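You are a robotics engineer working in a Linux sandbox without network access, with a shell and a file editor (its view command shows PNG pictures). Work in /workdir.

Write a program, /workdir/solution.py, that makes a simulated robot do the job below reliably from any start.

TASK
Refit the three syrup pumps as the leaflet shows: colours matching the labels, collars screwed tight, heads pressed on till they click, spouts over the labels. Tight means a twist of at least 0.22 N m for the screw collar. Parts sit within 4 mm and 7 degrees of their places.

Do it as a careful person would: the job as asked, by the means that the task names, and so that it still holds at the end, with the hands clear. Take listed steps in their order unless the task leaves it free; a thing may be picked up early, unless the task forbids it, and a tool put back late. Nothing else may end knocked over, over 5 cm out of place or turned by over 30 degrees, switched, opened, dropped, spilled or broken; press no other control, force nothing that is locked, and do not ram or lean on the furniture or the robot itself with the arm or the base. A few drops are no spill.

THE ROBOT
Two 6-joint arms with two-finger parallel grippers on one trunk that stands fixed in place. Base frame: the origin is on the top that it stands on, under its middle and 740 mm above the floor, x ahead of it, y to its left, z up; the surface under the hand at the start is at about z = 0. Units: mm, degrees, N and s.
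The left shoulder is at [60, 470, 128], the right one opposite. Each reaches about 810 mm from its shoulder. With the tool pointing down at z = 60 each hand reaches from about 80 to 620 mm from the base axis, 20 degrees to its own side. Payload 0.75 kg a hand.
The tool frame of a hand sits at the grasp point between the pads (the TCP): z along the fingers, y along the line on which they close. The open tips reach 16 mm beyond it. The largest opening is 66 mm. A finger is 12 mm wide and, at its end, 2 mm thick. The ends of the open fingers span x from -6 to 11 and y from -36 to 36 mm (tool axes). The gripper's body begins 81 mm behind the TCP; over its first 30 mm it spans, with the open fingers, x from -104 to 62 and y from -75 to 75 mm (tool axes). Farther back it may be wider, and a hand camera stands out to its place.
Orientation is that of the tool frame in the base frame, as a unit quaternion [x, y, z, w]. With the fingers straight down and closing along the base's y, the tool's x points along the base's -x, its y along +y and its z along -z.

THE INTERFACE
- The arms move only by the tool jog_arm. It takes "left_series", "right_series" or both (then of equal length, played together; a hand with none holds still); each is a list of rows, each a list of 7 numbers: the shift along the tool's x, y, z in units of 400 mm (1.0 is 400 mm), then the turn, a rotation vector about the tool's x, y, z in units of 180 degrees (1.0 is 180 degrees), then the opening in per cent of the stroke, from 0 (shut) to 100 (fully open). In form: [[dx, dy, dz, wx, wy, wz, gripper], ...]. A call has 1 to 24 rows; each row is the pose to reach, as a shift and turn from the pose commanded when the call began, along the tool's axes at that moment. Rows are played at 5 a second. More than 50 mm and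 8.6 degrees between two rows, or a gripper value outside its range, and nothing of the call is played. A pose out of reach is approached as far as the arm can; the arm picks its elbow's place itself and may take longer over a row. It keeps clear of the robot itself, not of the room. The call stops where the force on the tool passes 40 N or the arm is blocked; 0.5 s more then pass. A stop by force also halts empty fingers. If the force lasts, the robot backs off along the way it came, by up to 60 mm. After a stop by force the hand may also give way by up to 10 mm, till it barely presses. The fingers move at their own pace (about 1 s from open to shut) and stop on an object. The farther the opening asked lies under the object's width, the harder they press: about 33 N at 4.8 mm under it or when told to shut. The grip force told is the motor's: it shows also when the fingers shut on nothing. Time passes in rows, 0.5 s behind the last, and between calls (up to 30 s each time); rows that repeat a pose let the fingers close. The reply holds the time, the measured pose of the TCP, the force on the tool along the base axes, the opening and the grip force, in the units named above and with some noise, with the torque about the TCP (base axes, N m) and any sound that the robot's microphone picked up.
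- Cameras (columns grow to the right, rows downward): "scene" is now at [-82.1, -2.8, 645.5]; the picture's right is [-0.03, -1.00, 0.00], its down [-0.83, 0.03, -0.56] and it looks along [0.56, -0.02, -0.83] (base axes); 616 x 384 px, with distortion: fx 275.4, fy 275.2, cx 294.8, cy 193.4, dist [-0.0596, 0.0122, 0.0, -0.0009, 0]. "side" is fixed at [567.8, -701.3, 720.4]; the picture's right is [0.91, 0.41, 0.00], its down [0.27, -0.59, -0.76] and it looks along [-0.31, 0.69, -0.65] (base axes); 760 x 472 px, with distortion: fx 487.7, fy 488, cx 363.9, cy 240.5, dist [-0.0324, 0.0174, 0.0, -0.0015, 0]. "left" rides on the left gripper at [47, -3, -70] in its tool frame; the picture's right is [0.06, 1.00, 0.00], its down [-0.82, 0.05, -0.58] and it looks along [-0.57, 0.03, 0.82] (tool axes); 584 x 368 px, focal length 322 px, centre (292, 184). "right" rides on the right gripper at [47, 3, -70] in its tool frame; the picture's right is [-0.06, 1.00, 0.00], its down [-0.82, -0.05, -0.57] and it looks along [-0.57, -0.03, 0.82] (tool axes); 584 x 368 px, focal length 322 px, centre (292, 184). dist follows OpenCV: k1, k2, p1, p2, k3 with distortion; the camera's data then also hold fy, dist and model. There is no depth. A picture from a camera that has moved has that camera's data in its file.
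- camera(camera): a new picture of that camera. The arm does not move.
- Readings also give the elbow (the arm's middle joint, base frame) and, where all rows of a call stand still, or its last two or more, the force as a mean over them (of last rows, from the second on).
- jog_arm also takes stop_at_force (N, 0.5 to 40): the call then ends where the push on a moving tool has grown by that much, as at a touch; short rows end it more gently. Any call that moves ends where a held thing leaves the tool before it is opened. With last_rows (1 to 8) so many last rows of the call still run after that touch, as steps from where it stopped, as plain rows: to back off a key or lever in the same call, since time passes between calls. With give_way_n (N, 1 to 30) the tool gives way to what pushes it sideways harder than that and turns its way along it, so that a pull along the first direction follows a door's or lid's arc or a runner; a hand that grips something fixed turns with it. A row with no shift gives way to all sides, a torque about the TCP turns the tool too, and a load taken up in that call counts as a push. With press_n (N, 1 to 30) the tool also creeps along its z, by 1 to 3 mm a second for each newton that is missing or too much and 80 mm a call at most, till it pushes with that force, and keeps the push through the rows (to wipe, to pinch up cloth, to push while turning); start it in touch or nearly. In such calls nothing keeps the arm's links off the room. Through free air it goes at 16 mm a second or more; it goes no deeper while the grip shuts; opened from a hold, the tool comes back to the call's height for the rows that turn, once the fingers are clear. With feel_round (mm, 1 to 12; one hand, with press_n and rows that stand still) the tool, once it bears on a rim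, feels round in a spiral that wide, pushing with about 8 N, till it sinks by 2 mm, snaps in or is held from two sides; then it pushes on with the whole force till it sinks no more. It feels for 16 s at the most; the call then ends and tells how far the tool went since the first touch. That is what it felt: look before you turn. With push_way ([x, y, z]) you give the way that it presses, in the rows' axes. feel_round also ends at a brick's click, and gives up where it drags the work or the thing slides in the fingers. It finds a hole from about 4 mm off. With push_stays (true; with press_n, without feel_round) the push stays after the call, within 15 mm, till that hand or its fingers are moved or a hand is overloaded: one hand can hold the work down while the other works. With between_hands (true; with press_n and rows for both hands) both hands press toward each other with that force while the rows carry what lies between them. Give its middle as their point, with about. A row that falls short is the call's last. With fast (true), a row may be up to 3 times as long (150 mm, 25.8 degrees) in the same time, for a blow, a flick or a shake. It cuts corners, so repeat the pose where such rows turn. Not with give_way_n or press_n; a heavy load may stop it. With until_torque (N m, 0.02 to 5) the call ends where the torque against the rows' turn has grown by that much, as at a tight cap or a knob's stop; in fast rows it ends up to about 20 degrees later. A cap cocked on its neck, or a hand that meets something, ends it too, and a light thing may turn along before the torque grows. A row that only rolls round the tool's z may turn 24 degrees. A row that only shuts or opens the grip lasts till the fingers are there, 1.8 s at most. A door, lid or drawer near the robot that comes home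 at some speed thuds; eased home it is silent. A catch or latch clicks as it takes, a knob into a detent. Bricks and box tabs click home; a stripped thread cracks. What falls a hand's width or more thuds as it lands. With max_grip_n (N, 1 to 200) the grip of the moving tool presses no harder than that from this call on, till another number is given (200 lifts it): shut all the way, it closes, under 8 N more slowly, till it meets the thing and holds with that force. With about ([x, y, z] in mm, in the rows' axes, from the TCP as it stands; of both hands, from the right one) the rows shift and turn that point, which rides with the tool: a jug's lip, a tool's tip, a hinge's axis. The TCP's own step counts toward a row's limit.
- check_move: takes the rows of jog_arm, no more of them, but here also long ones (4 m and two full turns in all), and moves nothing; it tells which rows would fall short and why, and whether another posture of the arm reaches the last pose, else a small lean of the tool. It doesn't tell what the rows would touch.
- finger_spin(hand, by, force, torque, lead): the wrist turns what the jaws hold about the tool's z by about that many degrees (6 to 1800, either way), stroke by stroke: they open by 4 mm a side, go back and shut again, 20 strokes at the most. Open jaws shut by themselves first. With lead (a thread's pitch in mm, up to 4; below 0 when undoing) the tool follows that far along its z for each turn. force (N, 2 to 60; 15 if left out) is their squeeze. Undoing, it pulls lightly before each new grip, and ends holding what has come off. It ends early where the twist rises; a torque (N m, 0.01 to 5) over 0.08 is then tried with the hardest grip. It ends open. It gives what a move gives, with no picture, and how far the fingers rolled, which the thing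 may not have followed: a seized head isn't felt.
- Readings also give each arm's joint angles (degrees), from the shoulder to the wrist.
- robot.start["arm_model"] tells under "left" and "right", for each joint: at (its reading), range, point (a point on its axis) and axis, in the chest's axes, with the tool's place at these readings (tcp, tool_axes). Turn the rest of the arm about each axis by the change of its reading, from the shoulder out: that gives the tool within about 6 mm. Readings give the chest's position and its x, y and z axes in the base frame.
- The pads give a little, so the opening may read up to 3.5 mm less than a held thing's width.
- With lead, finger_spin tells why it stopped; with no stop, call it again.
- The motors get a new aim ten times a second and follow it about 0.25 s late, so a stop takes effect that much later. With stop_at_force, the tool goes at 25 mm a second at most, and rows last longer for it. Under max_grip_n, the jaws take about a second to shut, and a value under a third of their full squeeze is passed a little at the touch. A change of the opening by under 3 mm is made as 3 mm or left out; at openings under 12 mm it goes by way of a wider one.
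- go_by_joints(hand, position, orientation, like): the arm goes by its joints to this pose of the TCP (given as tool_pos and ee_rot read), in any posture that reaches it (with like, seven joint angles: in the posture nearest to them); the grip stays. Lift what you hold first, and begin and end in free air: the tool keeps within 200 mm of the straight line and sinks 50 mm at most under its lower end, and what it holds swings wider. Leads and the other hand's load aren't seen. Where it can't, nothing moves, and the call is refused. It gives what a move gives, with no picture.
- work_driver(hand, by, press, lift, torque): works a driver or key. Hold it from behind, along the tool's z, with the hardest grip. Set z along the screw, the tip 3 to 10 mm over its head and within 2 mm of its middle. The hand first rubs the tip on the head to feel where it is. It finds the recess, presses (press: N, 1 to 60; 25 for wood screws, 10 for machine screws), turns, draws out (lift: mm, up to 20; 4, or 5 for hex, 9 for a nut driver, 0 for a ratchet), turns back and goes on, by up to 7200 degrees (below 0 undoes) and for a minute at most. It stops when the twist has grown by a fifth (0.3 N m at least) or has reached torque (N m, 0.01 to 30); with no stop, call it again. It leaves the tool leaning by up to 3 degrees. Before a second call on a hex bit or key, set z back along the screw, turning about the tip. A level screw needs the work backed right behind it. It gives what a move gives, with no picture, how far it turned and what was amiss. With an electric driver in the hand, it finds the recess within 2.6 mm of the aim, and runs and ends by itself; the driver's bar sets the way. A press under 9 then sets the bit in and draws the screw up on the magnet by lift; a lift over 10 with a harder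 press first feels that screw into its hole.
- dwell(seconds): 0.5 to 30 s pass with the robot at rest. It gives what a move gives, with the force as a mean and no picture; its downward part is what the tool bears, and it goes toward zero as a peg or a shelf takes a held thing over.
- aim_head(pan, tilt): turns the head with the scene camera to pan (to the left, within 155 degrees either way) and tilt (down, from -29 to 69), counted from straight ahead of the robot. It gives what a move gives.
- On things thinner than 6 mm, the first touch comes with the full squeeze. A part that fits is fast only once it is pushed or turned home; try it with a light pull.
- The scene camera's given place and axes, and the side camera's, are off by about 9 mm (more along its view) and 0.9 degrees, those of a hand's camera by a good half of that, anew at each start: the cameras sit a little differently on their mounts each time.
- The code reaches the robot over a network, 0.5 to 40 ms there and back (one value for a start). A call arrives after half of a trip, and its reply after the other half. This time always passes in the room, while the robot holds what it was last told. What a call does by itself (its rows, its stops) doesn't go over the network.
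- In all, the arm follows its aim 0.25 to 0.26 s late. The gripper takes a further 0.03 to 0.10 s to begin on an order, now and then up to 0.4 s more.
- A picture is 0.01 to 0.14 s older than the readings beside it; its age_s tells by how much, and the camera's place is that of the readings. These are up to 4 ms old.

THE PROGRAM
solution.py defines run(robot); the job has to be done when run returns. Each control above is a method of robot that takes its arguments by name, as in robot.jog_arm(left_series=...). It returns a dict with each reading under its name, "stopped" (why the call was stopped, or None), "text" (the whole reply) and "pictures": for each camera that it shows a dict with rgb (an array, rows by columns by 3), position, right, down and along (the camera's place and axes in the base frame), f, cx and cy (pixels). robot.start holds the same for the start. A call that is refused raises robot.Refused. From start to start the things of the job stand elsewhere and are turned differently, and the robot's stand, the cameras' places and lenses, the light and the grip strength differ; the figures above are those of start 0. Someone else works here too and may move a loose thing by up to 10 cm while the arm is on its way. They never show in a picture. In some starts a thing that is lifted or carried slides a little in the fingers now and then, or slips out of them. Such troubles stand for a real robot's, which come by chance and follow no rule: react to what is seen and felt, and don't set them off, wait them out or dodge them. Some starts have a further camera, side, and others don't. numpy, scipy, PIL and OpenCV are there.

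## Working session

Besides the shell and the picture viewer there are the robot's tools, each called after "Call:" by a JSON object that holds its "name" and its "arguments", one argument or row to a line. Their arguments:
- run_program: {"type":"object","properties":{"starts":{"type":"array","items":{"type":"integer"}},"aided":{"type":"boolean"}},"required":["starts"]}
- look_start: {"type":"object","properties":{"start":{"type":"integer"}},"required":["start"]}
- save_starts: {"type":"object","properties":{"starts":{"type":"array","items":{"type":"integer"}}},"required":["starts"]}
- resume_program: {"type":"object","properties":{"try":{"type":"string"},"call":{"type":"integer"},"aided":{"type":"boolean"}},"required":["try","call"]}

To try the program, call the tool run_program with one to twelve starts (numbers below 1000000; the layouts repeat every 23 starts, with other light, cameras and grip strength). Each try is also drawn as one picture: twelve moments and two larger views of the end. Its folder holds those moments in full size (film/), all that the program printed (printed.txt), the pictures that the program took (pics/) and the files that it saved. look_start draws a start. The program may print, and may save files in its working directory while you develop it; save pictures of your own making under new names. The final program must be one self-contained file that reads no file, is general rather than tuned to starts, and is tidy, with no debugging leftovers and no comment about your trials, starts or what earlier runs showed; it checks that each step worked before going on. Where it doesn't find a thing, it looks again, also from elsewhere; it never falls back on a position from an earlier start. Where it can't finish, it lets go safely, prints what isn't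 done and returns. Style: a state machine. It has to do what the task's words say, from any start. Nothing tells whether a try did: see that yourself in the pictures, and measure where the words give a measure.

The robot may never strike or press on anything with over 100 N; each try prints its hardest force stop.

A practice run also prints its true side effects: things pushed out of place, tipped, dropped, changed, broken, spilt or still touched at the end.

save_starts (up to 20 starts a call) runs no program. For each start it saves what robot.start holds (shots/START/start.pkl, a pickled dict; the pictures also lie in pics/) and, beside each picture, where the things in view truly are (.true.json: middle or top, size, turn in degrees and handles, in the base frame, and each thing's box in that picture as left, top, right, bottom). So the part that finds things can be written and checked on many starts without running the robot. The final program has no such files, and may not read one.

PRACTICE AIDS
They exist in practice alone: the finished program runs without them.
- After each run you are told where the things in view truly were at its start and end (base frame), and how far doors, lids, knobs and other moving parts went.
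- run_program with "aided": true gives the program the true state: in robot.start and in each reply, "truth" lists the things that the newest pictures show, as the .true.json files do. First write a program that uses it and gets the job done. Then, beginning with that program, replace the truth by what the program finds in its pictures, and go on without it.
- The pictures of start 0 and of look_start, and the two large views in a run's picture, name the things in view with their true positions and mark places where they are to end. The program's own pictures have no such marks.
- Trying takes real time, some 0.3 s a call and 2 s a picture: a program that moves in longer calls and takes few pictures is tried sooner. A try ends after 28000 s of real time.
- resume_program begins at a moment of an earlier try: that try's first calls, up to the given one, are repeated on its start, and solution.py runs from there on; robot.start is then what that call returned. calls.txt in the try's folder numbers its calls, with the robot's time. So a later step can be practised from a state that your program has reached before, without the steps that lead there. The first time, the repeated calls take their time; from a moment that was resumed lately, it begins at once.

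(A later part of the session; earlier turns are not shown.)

View /workdir/dev/m1.png

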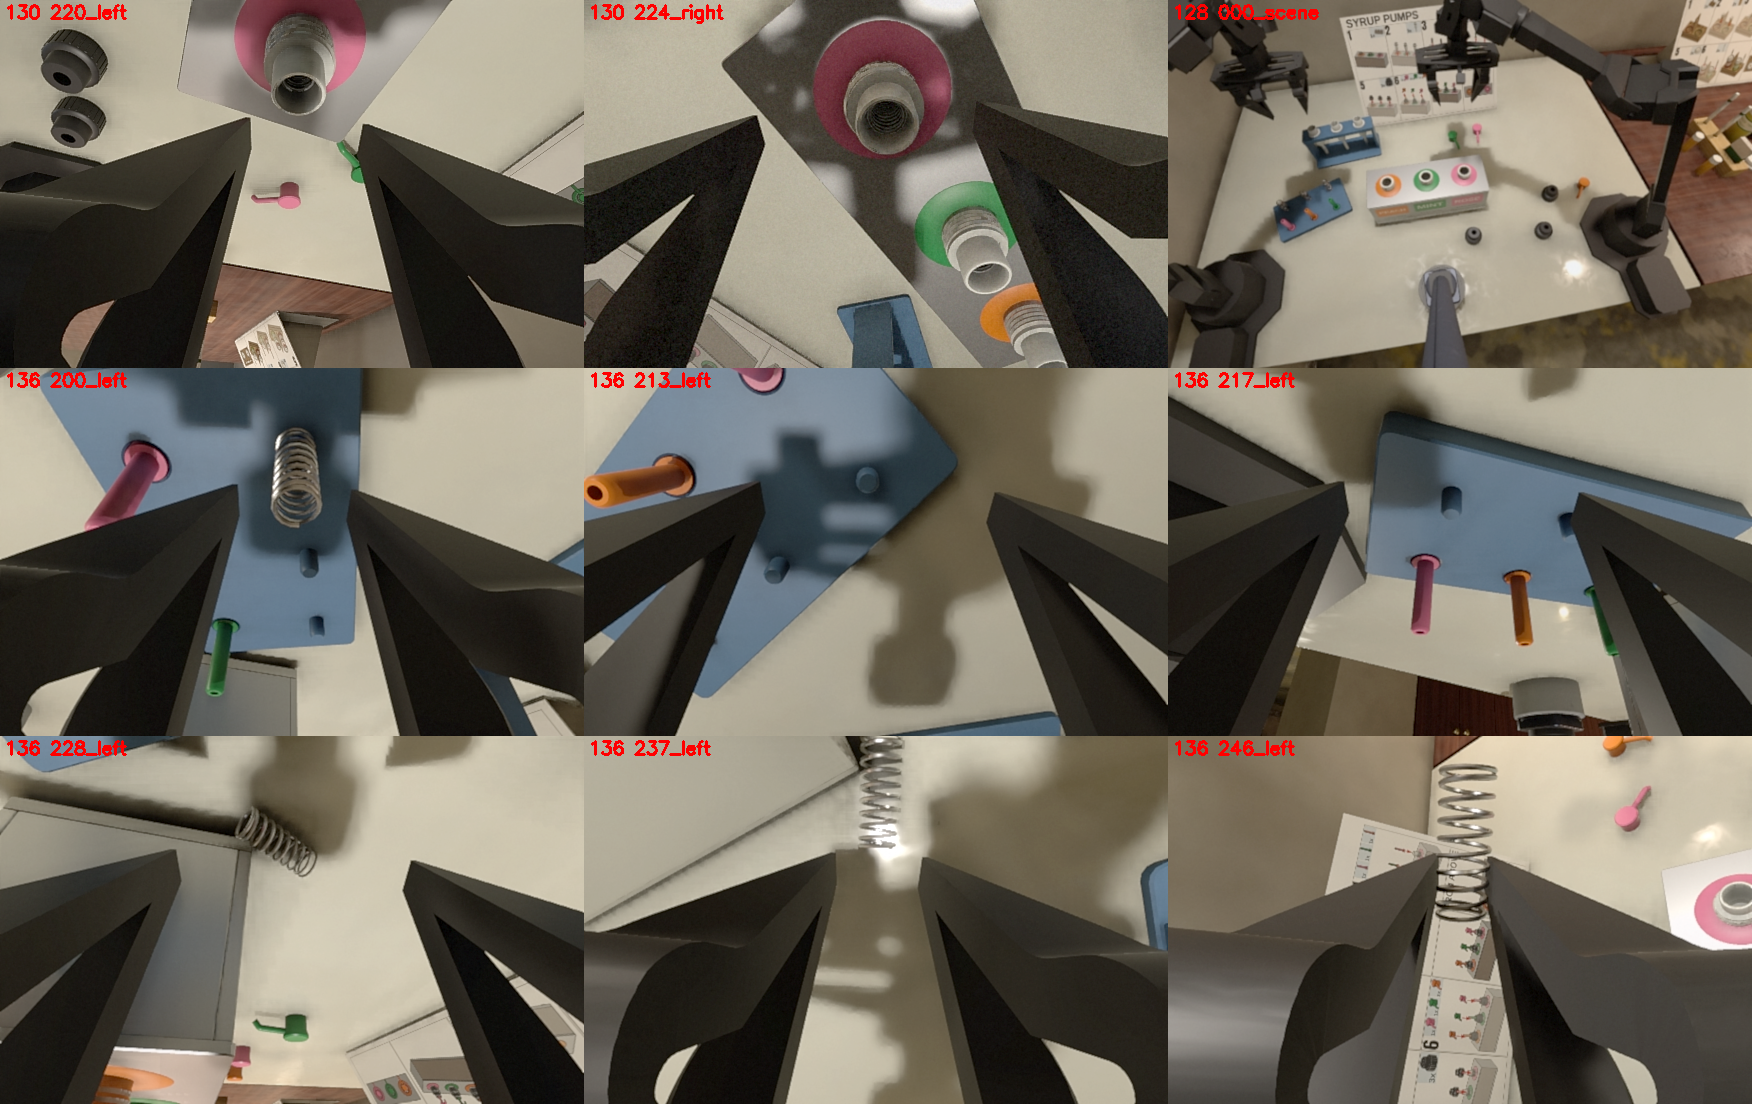

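```bash
cd /workdir && cmp solution.py runs/034_start136/solution.py && echo "same as tried" && cp solution.py old/solution_034.py && cp -r src old/src_034; sed -n 420,800p solution.py
```

```text
same as tried
def turned(pose, span, step):
    """The pose spun in steps, as far as span either way."""
    return [spun(pose, angle) for angle in rad(np.arange(-span, span + 0.1, step))]


def by_tone(view, shape, pose, shifts, margin=None):
    """For each shift: how much more of its tone the shape has a margin inside its outline than outside."""
    margin = max(margin or 0.8 * norm(shifts[1] - shifts[0]), 1.5 * norm(pose.at - view.pose.at) / view.focal[0])
    score, seen, count = np.zeros(len(shifts)), np.zeros(len(shifts)), 0
    for edges, tone in shape(pose.inverse()(view.pose.at)):
        if tone and len(edges):
            edges = edges[::1 + len(edges) // 60]
            inner, outer = (view.project(pose(edges[:, 0] + way * edges[:, 2]) + shifts[:, None])
                            for way in (-margin, margin))
            clear = sample(view.clear, inner) * sample(view.clear, outer)
            score += np.sum((sample(view.tone(tone), inner) - sample(view.tone(tone), outer)) * clear, 1)
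            seen += clear.sum(1)
            count += len(edges)
    return score / np.maximum(seen, 0.7 * count + 1e-6)


def by_grain(view, shape, pose, shifts, slack=0.0):
    """For each shift: how well the picture's edges run along those of the shape, give or take a slack in mm."""
    edges = np.vstack([edges for edges, _ in shape(pose.inverse()(view.pose.at))])
    edges = edges[::1 + len(edges) // 80] if slack else edges
    points = pose(edges[:, 0])
    right, down = unit(view.project(points + 0.1 * edges[:, 1] @ pose.axes.T) - view.project(points)).T
    pixels = view.project(points + shifts[:, None])
    clear = sample(view.clear, pixels)
    grain = view.grain(round(2 * slack * view.focal[0] / norm(pose.at - view.pose.at)) / 2)
    along = np.sum(sample(grain, pixels) * np.c_[down ** 2 - right ** 2, -2 * right * down], 2)
    return np.sum(along * clear, 1) / np.maximum(clear.sum(1), (0.7 if slack else 0.5) * len(edges))


def by_coils(view, shape, pose, shifts):
    """For each shift: how well the wire of a spring lies on thin dark lines, at the best of its spins."""
    turns = np.arange(0, 10, 1 / 15)
    wire = np.c_[6.7 * np.cos(2 * np.pi * turns), 6.7 * np.sin(2 * np.pi * turns),
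                 np.interp(turns, (0, 1, 9, 10), (0.65, 1.95, 38.05, 39.35))]
    return 1.3 * np.max([sample(view.tone("dark lines"), view.project(guess(wire) + shifts[:, None])).mean(1)
                         for guess in turned(pose, 157.5, 45)], 0)


def scan(view, shape, guesses, shifts, cue=by_tone, tolls=0.0):
    """The best score and pose of a shape among the guesses, shifted; 1 is perfect. Tolls tip the choice."""
    scores = np.array([cue(view, shape, pose, shifts) for pose in guesses])
    guess, shift = np.unravel_index(np.argmax(scores - tolls), scores.shape)
    return scores[guess, shift], Pose(guesses[guess].at + shifts[shift], guesses[guess].axes)


WORK_AREA = np.stack(np.meshgrid(np.arange(-90.0, 600, 3), np.arange(-570.0, 571, 3), 0.0), -1)[:, :, 0]


def peaks(view, tone, height, radius, count):
    """The likeliest places on the table of patches with this tone and radius, at this height."""
    image = sample(view.tone(tone) * view.clear, view.project(WORK_AREA + height * UP))
    response = blurred(image, radius / 6) - blurred(image, radius / 2)
    tops = (response > 0.12) & (response == cv2.dilate(response, np.ones((int(radius / 3) * 2 + 1,) * 2)))
    return WORK_AREA[tops][np.argsort(-response[tops])[:count]]


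# ---------------------------------------------------------------- the shapes of things

COLOURS = ("orange", "green", "pink")
NECKS = {"orange": np.array([0, 90.0, 0]), "green": np.zeros(3), "pink": np.array([0, -90.0, 0])}
STATION_HALF = np.array([50.5, 140.5])      # the labels are on its -x side
STATION_TOP = 101.0
DISC_RADIUS = 30.6
NECK_TOP = 118.0


def box_edges(half, height, count):
    """The rim of a level rectangle."""
    corners = [np.r_[half * sign, height] for sign in ([1, 1], [-1, 1], [-1, -1], [1, -1])]
    return np.vstack([line_edge(a, b, unit(a + b) * [1, 1, 0], count)
                      for a, b in zip(corners, corners[1:] + corners[:1])])


def station_shape(eye):
    discs = [(circle_edge(NECKS[c] + STATION_TOP * UP, DISC_RADIUS, 70), c) for c in COLOURS]
    return discs + [(box_edges(STATION_HALF, STATION_TOP, 25), None)]


def bare_station_shape(eye):
    """The station while its necks are still empty."""
    rims = [circle_edge(NECKS[c] + NECK_TOP * UP, radius, 30) for c in COLOURS for radius in (11.0, 16.1)]
    return station_shape(eye) + [(np.vstack(rims), None)]


def finger_shape(gap):
    """The outline of both fingers as the hand's camera sees it, in the tool frame."""
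    lines = [((8.2, 1.06, 16), (13.25, 12.79, -10), (1, 0, 0.2), 25),
             ((6.5, -0.07, 15.25), (-2, -0.11, 15.22), (0, -1, 0), 10),
             ((-1.31, -0.17, 16), (-18.3, 4.53, -30), (0, -1, 0), 30)]
    one = np.vstack([line_edge(*line) for line in lines])
    one[:, 0, 1] += gap / 2
    return lambda eye: [(np.vstack([one, one * [1, -1, 1]]), "dark")]


FINGER_HULL = np.array([[8.4, 0.6, 16.3], [-1.6, -0.4, 16.3], [22, 33, -55], [-28, 7, -55], [-28, 45, -55]])


def hide_fingers(view, tool, gap):
    for sign in (1, -1):
        view.hide(tool((FINGER_HULL + [0, gap / 2, 0]) * [1, sign, 1]))


class Solid:
    """The shape of a round part: its profile runs from the foot to the top as (radius, height), about its own z.
    Bores are further circles, a spout is made of rods (from, to, radius), and skin holds points all over it."""

    def __init__(self, profile, tone, bores=(), spout=(), ribbed=False, coils=None):
        self.radii, self.heights = np.array(profile, float).T
        self.tone, self.bores, self.spout, self.coils = tone, bores, spout, coils
        self.height, self.middle, self.lowest = self.heights[-1], self.heights[-1] / 2 * UP, 0.0
        slopes = np.arctan2(np.diff(self.radii), np.diff(self.heights))
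        self.sharp = np.r_[True, (abs(np.diff(slopes)) > rad(40)) | ribbed, True]
        levels = np.union1d(self.heights, np.arange(self.heights[0], self.height, 10))
        self.skin = np.vstack([circle_edge(z * UP, self.radii[abs(self.heights - z) < 0.1].max(
            initial=np.interp(z, self.heights, self.radii)), 8)[:, 0] for z in levels]
            + [np.linspace(a, b, 5) for a, b, _ in spout])

    def above(self, lowest, tone):
        """The same part where it shows only above some height."""
        shown = copy.copy(self)
        shown.lowest, shown.tone = lowest, tone
        return shown

    def spoutless(self):
        body = copy.copy(self)
        body.spout = ()
        return body

    def __call__(self, eye):
        corners = list(zip(self.radii, self.heights))
        edges = [circle_edge(z * UP, r, int(12 + 2.5 * r)) for r, z in itertools.compress(corners, self.sharp)]
        edges += [circle_edge(z * UP, r, int(12 + 2.5 * r)) for r, z in self.bores]
        for (r0, z0), (r1, z1) in zip(corners, corners[1:]):
            if z1 - z0 > 3:
                edges += flanks(eye, Pose(z0 * UP), r0, r1, z1 - z0)
        for a, b, radius in self.spout:
            edges += flanks(eye, pointing(a, b), radius, radius, norm(np.subtract(b, a)))
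        edges = np.vstack(edges)
        edges = edges[edges[:, 0, 2] >= self.lowest]
        near = edges[:, 0] + 0.5 * edges[:, 2]
        steps = np.arange(-70, 70, 0.7)
        ray = near[:, None] + unit(near - eye)[:, None] * steps[:, None]
        within = norm(ray[..., :2], axis=2) < np.interp(ray[..., 2], self.heights, self.radii, 0, 0)
        shown, inner = ~within[:, steps < -0.5].any(1), within[:, steps >= -0.5].any(1)
        return [(edges[shown & ~inner], self.tone), (edges[shown & inner], None)]


def pointing(a, b):
    """A frame at a with its z toward b, for points in the x-z plane."""
    return Pose(a, rot_y(np.arctan2(b[0] - a[0], b[2] - a[2])))


def flanks(eye, foot, r0, r1, length):
    """The two outline edges of a cone that rises along the z of foot."""
    eye = foot.inverse()(eye)
    cosine = (r0 + (r1 - r0) * eye[2] / length) / max(norm(eye[:2]), 1e-6)
    if abs(cosine) > 0.9:
        return []
    edges = []
    for sign in (1, -1):
        out = rot_z(np.arctan2(eye[1], eye[0]) + sign * np.arccos(cosine))[:, 0]
        edges.append(line_edge(foot(r0 * out), foot(r1 * out + length * UP), foot.axes @ out, int(length / 1.5) + 1))
    return edges


class Boxes:
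    """The outline of a blue holder made of boxes, each given by two opposite corners."""

    def __init__(self, *boxes):
        self.low, self.high = np.sort(np.array(boxes, float), 1).transpose(1, 0, 2)
        edges = []
        for low, high in zip(self.low, self.high):
            for axis, signs in itertools.product(range(3), itertools.product((-1, 1), repeat=2)):
                outward, along = np.insert(signs, axis, 0), np.eye(3)[axis] * (high - low) / 2
                middle = (low + high + outward * (high - low)) / 2
                edges.append(line_edge(middle - along, middle + along, unit(outward), int(norm(along) / 3)))
        self.edges = np.vstack(edges)

    def __call__(self, eye):
        edges = self.edges.copy()
        across = unit(np.cross(edges[:, 1], edges[:, 0] - eye))
        edges[:, 2] = across * np.sign(np.sum(across * edges[:, 2], 1, keepdims=True))
        rays = (edges[:, 0] + 0.5 * edges[:, 2] - eye)[:, None] + 1e-9
        crossings = np.sort([(self.low - eye) / rays, (self.high - eye) / rays], 0)
        return [(edges[(crossings[0].max(2) > crossings[1].min(2)).all(1)], "blue")]


PAD = np.array([3.2, 0.0, 11.0])        # the middle between the pads, in the tool frame


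class Grip:
    """A round stretch of a part for the pads to close on: a frame with z along it, and the gap that it leaves."""

    def __init__(self, height, width, aside=0.0):
        self.frame, self.width = Pose([aside, 0, height], rot_y(np.pi / 2 * bool(aside))), width


class Kind:
    """A sort of part.
    grips: the first is for fitting it, and the others are for picking it up after a fall.
    lift: how far it has to rise to be clear of its holder.
    heights: where over the table its foot meets the pump, where it is let go, and where it ends.
    rests: the tilts and spins at which it may come to rest on a level surface, or against something.
    sunk: up to what height it is hidden in a holder and on the pump.
    least: the likeness that it shows at the least.
    on_blue: the tone by which a colourless part stands out from its holder."""

    def __init__(self, name, shape, grips=(None,), lift=35.0, heights=(0, 0, 0), rests=(), sunk=0.0, least=0.43,
                 on_blue=None):
        self.name, self.shape, self.lift, self.least = name, shape, lift, least
        self.grip, *self.other_grips = grips
        self.entry, self.release, self.seat = heights
        self.rests = [self.resting(rot_y(rad(tilt)) @ rot_z(rad(spin))) for tilt, spin in rests]
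        self.stored = shape.above(sunk, on_blue or shape.tone)
        self.seated = shape.above(sunk, None if on_blue else shape.tone)

    def resting(self, axes):
        """Poses all round in which the part rests over the origin, as it does with these axes."""
        shape = self.shape
        at = -axes @ shape.middle * [1, 1, 0] - (shape.skin @ axes[2]).min() * UP
        count = int(norm(shape.skin - shape.middle, axis=1).max()) if shape.spout or abs(axes[2, 2]) < 0.9 else 1
        return [Pose(axes=rot_z(2 * np.pi * k / count)) * Pose(at, axes) for k in range(count)]


SPOUT = [((12, 0, 16.5), (41.7, 0, 15.5), 3.4), ((41.7, 0, 15.5), (48.5, 0, 9), 3.4)]
COILS = Solid([(7.0, z) for z in np.linspace(0.5, 39.5, 14)], None, ribbed=True)
NECK = Kind("neck", Solid([(16.1, STATION_TOP), (16.1, NECK_TOP)], None, [(11, NECK_TOP)]))
BARREL = Kind("barrel", Solid([(3.8, 0), (3.8, 38), (10.5, 48), (10.5, 88), (15.1, 88), (15.1, 90.4), (11, 90.4),
                               (11, 108)], None, [(9.5, 108)]),
              [Grip(100.5, 21), Grip(72, 21), Grip(56, 21), Grip(27, 7)],
              lift=106, heights=(118, 30, 30.6), rests=[(55, 0), (83, 0), (115, 0)], sunk=87.9, least=0.48,
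              on_blue="not blue")
SPRING = Kind("spring", Solid([(7.5, 0.5), (7.5, 39.5)], "wire", coils=COILS), [Grip(32, 13.7), Grip(10, 13.7)],
              lift=45, heights=(138, 118, 88), rests=[(0, 0), (90, 0)], least=0.35, on_blue="wire on blue")
PLUNGERS = {c: Kind(c + " plunger", Solid([(7.7, 0.6), (7.7, 9), (5.05, 9), (5.05, 49.4), (3.95, 52)], c, [(2.3, 52)]),
                    [Grip(43, 8.8), Grip(21, 8.8), Grip(5, 14.5)],
                    heights=(138, 128, 129), rests=[(0, 0), (60, 0), (94, 0), (125, 0)], sunk=9.5) for c in COLOURS}
COLLAR = Kind("collar", Solid([(20.6, 0), (20.6, 19.5), (15, 20.5), (13.6, 36)], "dark", [(6, 36), (17.5, 0)]),
              [Grip(30.5, 28.6), Grip(8, 40.3)],
              heights=(180, 115, 106), rests=[(0, 0), (90, 0), (112, 0), (180, 0)])
HEADS = {c: Kind(c + " head", Solid([(12.5, 0), (12.5, 18.4), (14.45, 22.4), (13, 24)], c, [(5.3, 0)], SPOUT),
                 [Grip(20, 27.3), Grip(5, 24), Grip(16, 6, aside=32)],
                 heights=(181, 177, 170), rests=[(0, 0), (84, 78), (84, -78), (180, 0)]) for c in COLOURS}

BARREL_TOP = BARREL.shape.above(93, None)


def spout_seen(view, kind, pose, least=0.3):
    """A standing head's pose, spun to where the view shows its spout; None if that doesn't show."""
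    def score(pose):
        toned = sample(view.tone(kind.shape.tone) * view.clear, view.project(pose(core))[None]).mean()
        return toned * by_grain(view, rod, pose, NO_SHIFT, 0.5)[0]

    def rod(eye):
        return [(np.vstack(flanks(eye, root, 3.4, 3.4, 26)), None)]

    root = pointing((16, 0, 16.4), SPOUT[0][1])
    core = root(np.arange(26)[:, None] * UP)
    best = max(turned(pose, 180, 2), key=score)
    return best if score(best) > least else None


def coil_in_barrel(view, barrel):
    """How much of a seated spring's top coil shows as a light line through the barrel's mouth, from 0 to 1."""
    eye, shares = barrel.inverse()(view.pose.at), [0.0]
    for height, shift in itertools.product(range(95, 99), grid(2, 0.5)):
        coil = circle_edge(height * UP + shift, 6.8, 60)
        rays = eye - coil[:, 0]
        at_mouth = coil[:, 0] + rays * (BARREL.shape.height - height) / rays[:, 2:]
        coil = coil[norm(at_mouth[:, :2], axis=1) < 7.5]
        if len(coil) >= 26:
            points = barrel(coil[:, 0] + np.multiply.outer((-0.8, 0, 0.8), coil[:, 2]))
            inner, on, outer = sample(view.light, view.project(points))
            shares.append(np.mean(on > np.maximum(inner, outer)))
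    return max(shares)


class Holder:
    """The stand or the board: its shape, and its slots with the kinds that each may hold."""

    def __init__(self, name, shape, slots):
        self.name, self.shape, self.slots = name, shape, slots
        self.top = shape.high[:, 2].max()
        self.kinds = {kind for _, kind in slots}


STAND = Holder("stand", Boxes([(-95, -42, 0), (95, 42, 6)], [(-94.5, -21.5, 88.5), (94.5, 21.5, 100)],
                              [(87, -20, 0), (93, 20, 90)], [(-87, -20, 0), (-93, 20, 90)]),
               [((x, 0, 12), BARREL) for x in (-60, 0, 60)])
BOARD = Holder("board", Boxes([(-95, -55, 0), (95, 55, 13)]),
               [((x, y, 13 if kind is SPRING else 5), kind)
                for x in (-60, 0, 60) for y in (-30, 30) for kind in (SPRING, *PLUNGERS.values())])


# ---------------------------------------------------------------- calibration of an arm on the station

# spreads of: joint offsets, the base's shift and tilt, the camera's shift and turn on its mount
CALIBRATION_SPREAD = np.r_[rad([3, 1, 1, 3, 2, 3]), 20, 20, 4, rad([0.4, 0.4, 0.01]), 7, 7, 7, rad([0.5, 0.5, 0.5])]
POSE_NOISE = np.diag(np.r_[[0.2] * 3, rad([0.1] * 3)] ** 2)


class Calibration:
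    """What lies between an arm's readings and the truth, learned from its camera's views of known shapes."""

    def __init__(self, kin):
        self.kin = kin
        self.nominal_mounts, self.sightings, self.fingers = [], [], None
        self.nominal = Pose()
        self.apply(np.zeros(len(CALIBRATION_SPREAD)))

    def add_mount(self, joints, reported):
        """Learn from a picture's reported pose where on the hand the robot takes its camera to be."""
        mount = self.kin.forward(joints).inverse() * reported
        self.nominal_mounts.append(np.r_[mount.at, vec_of(mount.axes)])
        middle = np.median(self.nominal_mounts, 0)
        self.nominal = Pose(middle[:3], rot_of(middle[3:]))
        self.apply(self.x)

    def apply(self, x):
        """Take on a set of corrections, given in units of their spreads."""
        values = x * CALIBRATION_SPREAD
        self.x, self.offsets = x, values[:6]
        self.base = Pose(self.kin.shoulder).moved(values[6:12]) * Pose(-self.kin.shoulder)
        self.mount = self.nominal.moved(values[12:])

    def joints_of(self, reported, joints):
        """The joint readings, refined by the camera pose that came with a picture."""
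        weights = np.repeat([1.0, 200.0], 3)
        jac = weights[:, None] * self.kin.jacobian(joints)
        miss = weights * self.kin.forward(joints).twist_to(reported * self.nominal.inverse())
        return joints + np.linalg.solve(jac.T @ jac + 100 * np.eye(6), jac.T @ miss)

    def tool(self, joints):
        return self.base * self.kin.forward(joints + self.offsets)

    @staticmethod
    def sighting(view, fit):
        """A fitted pose in the camera's frame, with the matrix that turns a miss into standard deviations."""
        turn = np.kron(np.eye(2), view.pose.axes.T)
        seen = view.pose.inverse() * fit.pose
        lever = np.eye(6)
        lever[:3, 3:] = np.cross(seen.at, np.eye(3))
        covariance = turn @ fit.covariance @ turn.T + lever @ POSE_NOISE @ lever.T
        return seen, np.linalg.inv(np.linalg.cholesky(covariance))

    def solve(self, station):
        """Find the corrections that best explain all sightings of the station and of the fingers."""
        joints = [self.joints_of(reported, joints) for reported, joints, _, _ in self.sightings]

        def misses(x):
            self.apply(x)
            pairs = [((self.tool(q) * self.mount).inverse() * station, *rest)
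                     for q, (_, _, *rest) in zip(joints, self.sightings)]
            if self.fingers:
                pairs.append((self.mount.inverse(), *self.fingers))
            each = [whiten @ expected.twist_to(seen) for expected, seen, whiten in pairs]
            return np.concatenate([x] + [miss / (1 + miss @ miss / 50) ** 0.25 for miss in each])

        self.apply(least_squares(misses, self.x, method="lm", xtol=1e-4, ftol=1e-5).x)


def coarse_station(view, station, reach):
    """The station's pose, swung about the camera so that its three discs cover their colours."""
    shifts = grid(reach, 1 + reach // 40, np.eye(2))
    score = np.zeros(len(shifts))
    for colour in COLOURS:
        for radius, sign in ((DISC_RADIUS - 5, 1), (DISC_RADIUS + 6, -1)):
            ring = station(circle_edge(NECKS[colour] + STATION_TOP * UP, radius, 20)[:, 0])
            score += sign * sample(view.tone(colour), view.project(ring) + shifts[:, None]).mean(1)
    right, down = shifts[np.argmax(score)] / view.focal
    return view.pose * Pose(axes=rot_of([-down, right, 0])) * view.pose.inverse() * station


# ---------------------------------------------------------------- what stands in the way

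def block(pose, half, bottom, top, radius=0.0):
```

```bash
cd /workdir && sed -n 800,1090p solution.py
```

```text
def block(pose, half, bottom, top, radius=0.0):
    """A rectangle, widened by a radius and raised from bottom to top in its own frame."""
    return np.r_[pose.at, pose.axes.ravel(), np.ones(2) * half, bottom, top, radius]


def post(place, radius, top):
    return block(Pose([place[0], place[1], 0]), 0, -100, top, radius)


class Obstacles:
    """Named groups of blocks."""

    def __init__(self):
        self.groups, self.blocks, self.names = {}, None, []

    def put(self, name, *blocks):
        self.groups[name] = blocks
        self.blocks = np.array([one for group in self.groups.values() for one in group])
        self.names = [name for name, group in self.groups.items() for _ in group]

    def distances(self, points, spared=()):
        """For each block that isn't spared, a row with its distances from these points."""
        blocks = self.blocks[[name not in spared for name in self.names]]
        local = (points - blocks[:, None, :3]) @ blocks[:, 3:12].reshape(-1, 3, 3)
        half_x, half_y, bottom, top, radius = blocks[:, 12:].T[:, :, None]
        x, y, z = abs(local[..., 0]) - half_x, abs(local[..., 1]) - half_y, local[..., 2]
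        return beyond(beyond(x, y) - radius, np.maximum(z - top, bottom - z))

    def gaps(self, balls, spared=()):
        """For each block that isn't spared, its distance from the nearest of these balls."""
        return (self.distances(balls[:, :3], spared) - balls[:, 3]).min(1)

    def in_sight(self, eye, points, beginning):
        """Which of the points no block hides from the eye, leaving out the beginning of the way from each."""
        rays = points + unit(eye - points) * np.arange(beginning, beginning + 130, 10)[:, None, None]
        return (self.distances(rays.reshape(-1, 3)).min(0) > 0).reshape(-1, len(points)).all(0)


def beyond(a, b):
    """The distance from a corner, given those from its two sides; negative inside."""
    return np.hypot(np.maximum(a, 0), np.maximum(b, 0)) + np.minimum(np.maximum(a, b), 0)


def balls(a, b, radius, count):
    """A row of balls as (x, y, z, radius); the arms' bodies are made of these."""
    return np.c_[np.linspace(a, b, count), np.linspace(*np.ones(2) * radius, count)]


def ball_gap(a, b):
    return (cdist(a[:, :3], b[:, :3]) - a[:, 3:] - b[:, 3]).min()


FINGER_BALLS = np.vstack([balls((6, 1.5, 13), (15, 17, -45), (3, 10), 7),
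                          balls((0.5, 1.5, 13), (-17, 17, -45), (3, 10), 7),
                          balls((-10, 20, -65), (8, 20, -65), 16, 2)])
HAND_BALLS = np.vstack([balls((-16, -60, -95), (-16, 60, -95), 17, 7), balls((12, -60, -95), (12, 60, -95), 17, 7),
                        balls((-82, 0, -114), (-45, 0, -112), (28, 20), 3), balls((50, 0, -76), (40, 0, -95), 20, 2),
                        balls((0, 0, -135), (0, 0, -200), 38, 3)])
MAST_BALLS = balls((0, 0, 70), (-82, 0, 640), 24, 24)
HALF_ROOM = 593.0       # the arms keep within this to either side


def hand_balls(tool, gap):
    finger = FINGER_BALLS + [0, gap / 2, 0, 0]
    hand = np.vstack([finger, finger * [1, -1, 1, 1], HAND_BALLS])
    return np.c_[tool(hand[:, :3]), hand[:, 3]]


def blocks_of(kind, pose):
    """A part as an obstacle."""
    shape = kind.shape
    stretches = zip(shape.radii, shape.radii[1:], shape.heights, shape.heights[1:])
    return ([block(pose, 0, z0, z1, max(r0, r1)) for r0, r1, z0, z1 in stretches if z1 - z0 > 2]
            + [block(pose * pointing(a, b), 0, 0, norm(np.subtract(b, a)), radius) for a, b, radius in shape.spout])


# ---------------------------------------------------------------- moving one arm

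FRICTION = rad([0.20, 0.16, 0.48, 0.06, 0.16, 0.22])     # how far each joint trails its command
SHOULDER_FRICTION = rad([0, 0.0012, 0, 0, 0, 0])         # and how much farther for each mm of the wrist's reach
SAG = rad([0.0, 0.8, 0.6, 0.0, 0.0, 0.0])
COMPLIANCE = rad([0.22, 0.22, 0.22, 0.55, 0.55, 0.55]) / 1000     # per N mm
STROKE = 66.0
TUCKED = rad([0, -22, 88, 0, 112, 0])
APPROACH = 45.0                             # how far behind a grasp the hand stops to look
SPREAD = 18.0                               # how much wider than a part the fingers open
AIM = unit(np.array([-0.39, 0.0, 0.92]))    # the hand camera's line of sight just past the fingertips


class Setback(Exception):
    """A step did not work out."""


class Arm:
    """One arm. Poses are true poses: the readings, corrected by what calibration has found."""

    def __init__(self, robot, side):
        self.robot, self.side = robot, side
        self.kin = Kinematics(robot.start, side)
        self.calibration = Calibration(self.kin)
        self.lead = np.zeros(6)         # how far the joints' command is ahead of them
        self.opening = STROKE           # what the fingers are told with the next move
        self.width = 0.0                # of the part on which they last shut
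        self.held = None                # its pose in the tool frame, while they hold it
        self.load = np.zeros((0, 3))    # and points all over it
        self.shunned = []               # postures that have not worked out
        self.read(robot.start)
        self.lens = View(robot.start["pictures"][side])
        self.calibration.add_mount(self.joints, self.lens.pose)

    def read(self, reply):
        """Take the readings from a reply; the tool's place refines the rounded joint angles."""
        coarse = rad(np.array(reply[self.side + "_joint angles"])[JOINTS])
        jac = self.kin.jacobian(coarse)[:3]
        miss = np.array(reply[self.side + "_tool_pos"]) - self.kin.forward(coarse).at
        self.joints = coarse + np.linalg.solve(jac.T @ jac + np.eye(6) * 4e4, jac.T @ miss)
        self.gap = reply[self.side + "_finger_gap"]
        self.twist = -np.array(reply[self.side + "_torque"]) @ self.kin.forward(self.joints).axes[:, 2]
        self.stopped, self.text = reply.get("stopped"), reply.get("text", "")

    def pose(self):
        return self.calibration.tool(self.joints)

    def solve(self, tool):
        """The posture for a tool pose; None if it is out of reach."""
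        q = self.kin.inverse(self.calibration.base.inverse() * tool)
        if q is None or self.kin.margin(q - self.calibration.offsets) < rad(1.5):
            return None
        return q - self.calibration.offsets

    def body(self, q, gap, loaded=True):
        """The balls of the hand with its load, of the forearm, and of the upper arm."""
        tcp, axes, (shoulder, _, elbow, wrist, _, _), joint_axes = self.kin.frames(q + self.calibration.offsets)
        load = Pose(tcp, axes)(self.load if loaded else self.load[:0])
        hand = np.vstack([hand_balls(Pose(tcp, axes), gap), np.c_[load, np.ones(len(load))]])
        crook = shoulder + rot_of(-joint_axes[1] * CROOK) @ unit(elbow - shoulder) * UPPER_ARM[2]
        parts = hand, balls(elbow, wrist, 32, 7), balls(shoulder, crook, (45, 32), 7)
        return [np.c_[self.calibration.base(part[:, :3]), part[:, 3]] for part in parts]

    def mounted(self, view, tool, gap):
        """The view as this hand's camera has it from a tool pose, with the fingers in its way."""
        view.tool, view.pose, view.clear = tool, tool * self.calibration.mount, np.ones_like(view.clear)
        hide_fingers(view, tool, gap)
        return view

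    def look(self):
        view, calibration = View(self.robot.camera(camera=self.side)["pictures"][self.side], self), self.calibration
        calibration.add_mount(self.joints, view.reported)
        return self.mounted(view, calibration.tool(calibration.joints_of(view.reported, self.joints)), self.gap)

    def outlook(self):
        """What the camera can see past the fingers and their load, in the tool frame."""
        view = self.mounted(copy.copy(self.lens), Pose(), max(self.gap, self.opening))
        view.hide(self.load)
        return view

    def friction(self, q):
        """How far each joint trails its command in a posture."""
        return FRICTION + SHOULDER_FRICTION * norm((self.kin.frames(q)[2][3] - self.kin.shoulder)[:2])

    def jog(self, rows, **options):
        rows = [[*row, 100 * self.opening / STROKE] for row in np.array(rows, float).tolist()]
        self.read(self.robot.jog_arm(**{self.side + "_series": rows}, **options))

    def play(self, path, pressing=False, **options):
        """One call through a list of postures, each joint led by its friction."""
        command = self.joints + self.lead - SAG
        into = self.kin.forward(command).inverse()
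        rows, last, before = [], self.joints, self.joints
        lead = np.clip(self.lead, -self.friction(last), self.friction(last))
        for q in path:
            moving = abs(q - last) > rad(0.025)
            lead, last = np.where(moving, self.friction(q) * np.sign(q - last), lead), np.where(moving, q, last)
            for between in self.spaced(command, [q + lead - SAG], 48, 8.3):
                step = into * self.kin.forward(between)
                rows.append([*(step.at / 400), *(vec_of(step.axes) / np.pi)])
            command = q + lead - SAG
        self.jog(rows, **options)
        behind, friction = command + SAG - self.joints, self.friction(self.joints)
        if self.stopped:
            self.lead = np.zeros(6)
        elif pressing:
            self.lead = behind
        else:
            sliding = (self.joints - before) * np.sign(lead) > rad(0.12)
            self.lead = np.where(sliding, lead, np.clip(behind, -friction, friction))

    def spaced(self, start, corners, length, turn=6.0):
        """The joint-space path through the corners, cut into steps of this length and turn at most."""
        path = []
        for a, b in zip([start] + corners[:-1], corners):
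            moves = [self.kin.jacobian(a + (b - a) * s) @ (b - a) for s in np.linspace(0, 1, 2 + int(4 * norm(b - a)))]
            count = int(max(max(norm(move[:3]) / length, norm(move[3:]) / rad(turn)) for move in moves)) + 1
            path += [a + (b - a) * (k + 1) / count for k in range(count)]
        return path

    def follow(self, path):
        """Go through a list of postures, and see that the arm gets there with its load."""
        for k in range(0, len(path), 19):
            stretch = path[k:k + 19]
            self.play(stretch + stretch[-1:])
            if "left the tool" in self.text:
                raise Setback(f"the {self.side} hand lost its load")
            short = norm(self.kin.forward(stretch[-1]).at - self.kin.forward(self.joints).at)
            if self.stopped or "out of reach" in self.text and short > 6:
                self.shunned += [self.joints, path[-1]]
                raise Setback(f"the {self.side} arm didn't get there: {self.stopped or 'out of reach'}")

    def line(self, tool, step):
        """Postures along the straight line to a tool pose."""
        start = self.pose()
        twist = start.twist_to(tool)
        count = int(max(norm(twist[:3]) / step, norm(twist[3:]) / rad(5))) + 1
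        path = [self.solve(start.moved(twist * (k + 1) / count)) for k in range(count)]
        if any(q is None for q in path) or abs(np.diff([self.joints] + path, axis=0)).max() > rad(45):
            raise Setback(f"the {self.side} arm can't reach along a line")
        return path

    def glide(self, tool, step=10.0):
        self.follow(self.line(tool, step))

    def land(self, tool, point=PAD, tolerance=1.0):
        """Glide slowly, and again while a point of the tool is off its place."""
        for _ in range(3):
            self.glide(tool, 4)
            if norm((tool(point) - self.pose()(point)) * [1, 1, 0.4]) < tolerance:
                return

    def probe(self, tool, force):
        """Glide, but only until a touch with this force."""
        path = self.line(tool, 5)
        for k in range(0, len(path), 20):
            self.play(path[k:k + 20], stop_at_force=force)
            if self.stopped:
                return

    def press(self, point, force):
        """Press straight down with a point of the tool, which is in touch; then ease off. Tells whether it clicked."""
        q = self.joints
        bend = COMPLIANCE * (self.kin.jacobian(q + self.calibration.offsets, point)[:3].T @ (-force * UP))
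        self.play([q + bend * share for share in (0.2, 0.4, 0.6, 0.8, 1, 1, 1)], pressing=True)
        heard = self.text
        self.play([self.joints] * 2)
        return any(sound in heard + self.text for sound in ("snap", "click"))

    def roll(self, by, sink=0.0, step=8.0, **options):
        """Turn about the tool's z by some degrees, while sinking along it."""
        count = int(abs(by) / step) + 1
        shares = np.r_[np.arange(1, count + 1) / count, 1]
        self.jog(np.outer(shares, [0, 0, sink / 400, 0, 0, by / 180]), **options)
        self.lead[5] = self.friction(self.joints)[5] * np.sign(by) * self.kin.signs[5]

    def rolled(self):
        """The wrist's roll in degrees, which grows as a collar is screwed down."""
        return deg(self.joints[5] * self.kin.signs[5])

    def grip(self, opening):
        """Move the fingers alone."""
        self.opening, before = opening, self.joints
        self.jog(np.zeros((3, 6)))
        self.lead = self.lead + before - self.joints

    def close_on(self, width):
        """Shut the fingers; tells whether they have met something of this width."""
        self.width = width
        self.grip(0)
        return self.holds()

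    def holds(self):
        return -4.5 < self.gap - self.width < 3.5 and self.gap > 2

    def hold(self, kind, pose):
        """Record the pose in the tool frame of the part that is held."""
        self.held, self.load = pose, pose(kind.shape.skin)

    def let_go(self):
        self.held, self.load = None, self.load[:0]
        if self.opening < self.gap + 5:
            self.grip(min(max(self.gap, self.width) + SPREAD, STROKE))

    def leave(self, step=10.0):
        """Let go, and back away along the fingers."""
        self.let_go()
        self.glide(backed(self.pose(), APPROACH), step)


# ---------------------------------------------------------------- both arms about the station

class Cell:
    """Both arms, the station and other obstacles, and ways between these."""
```

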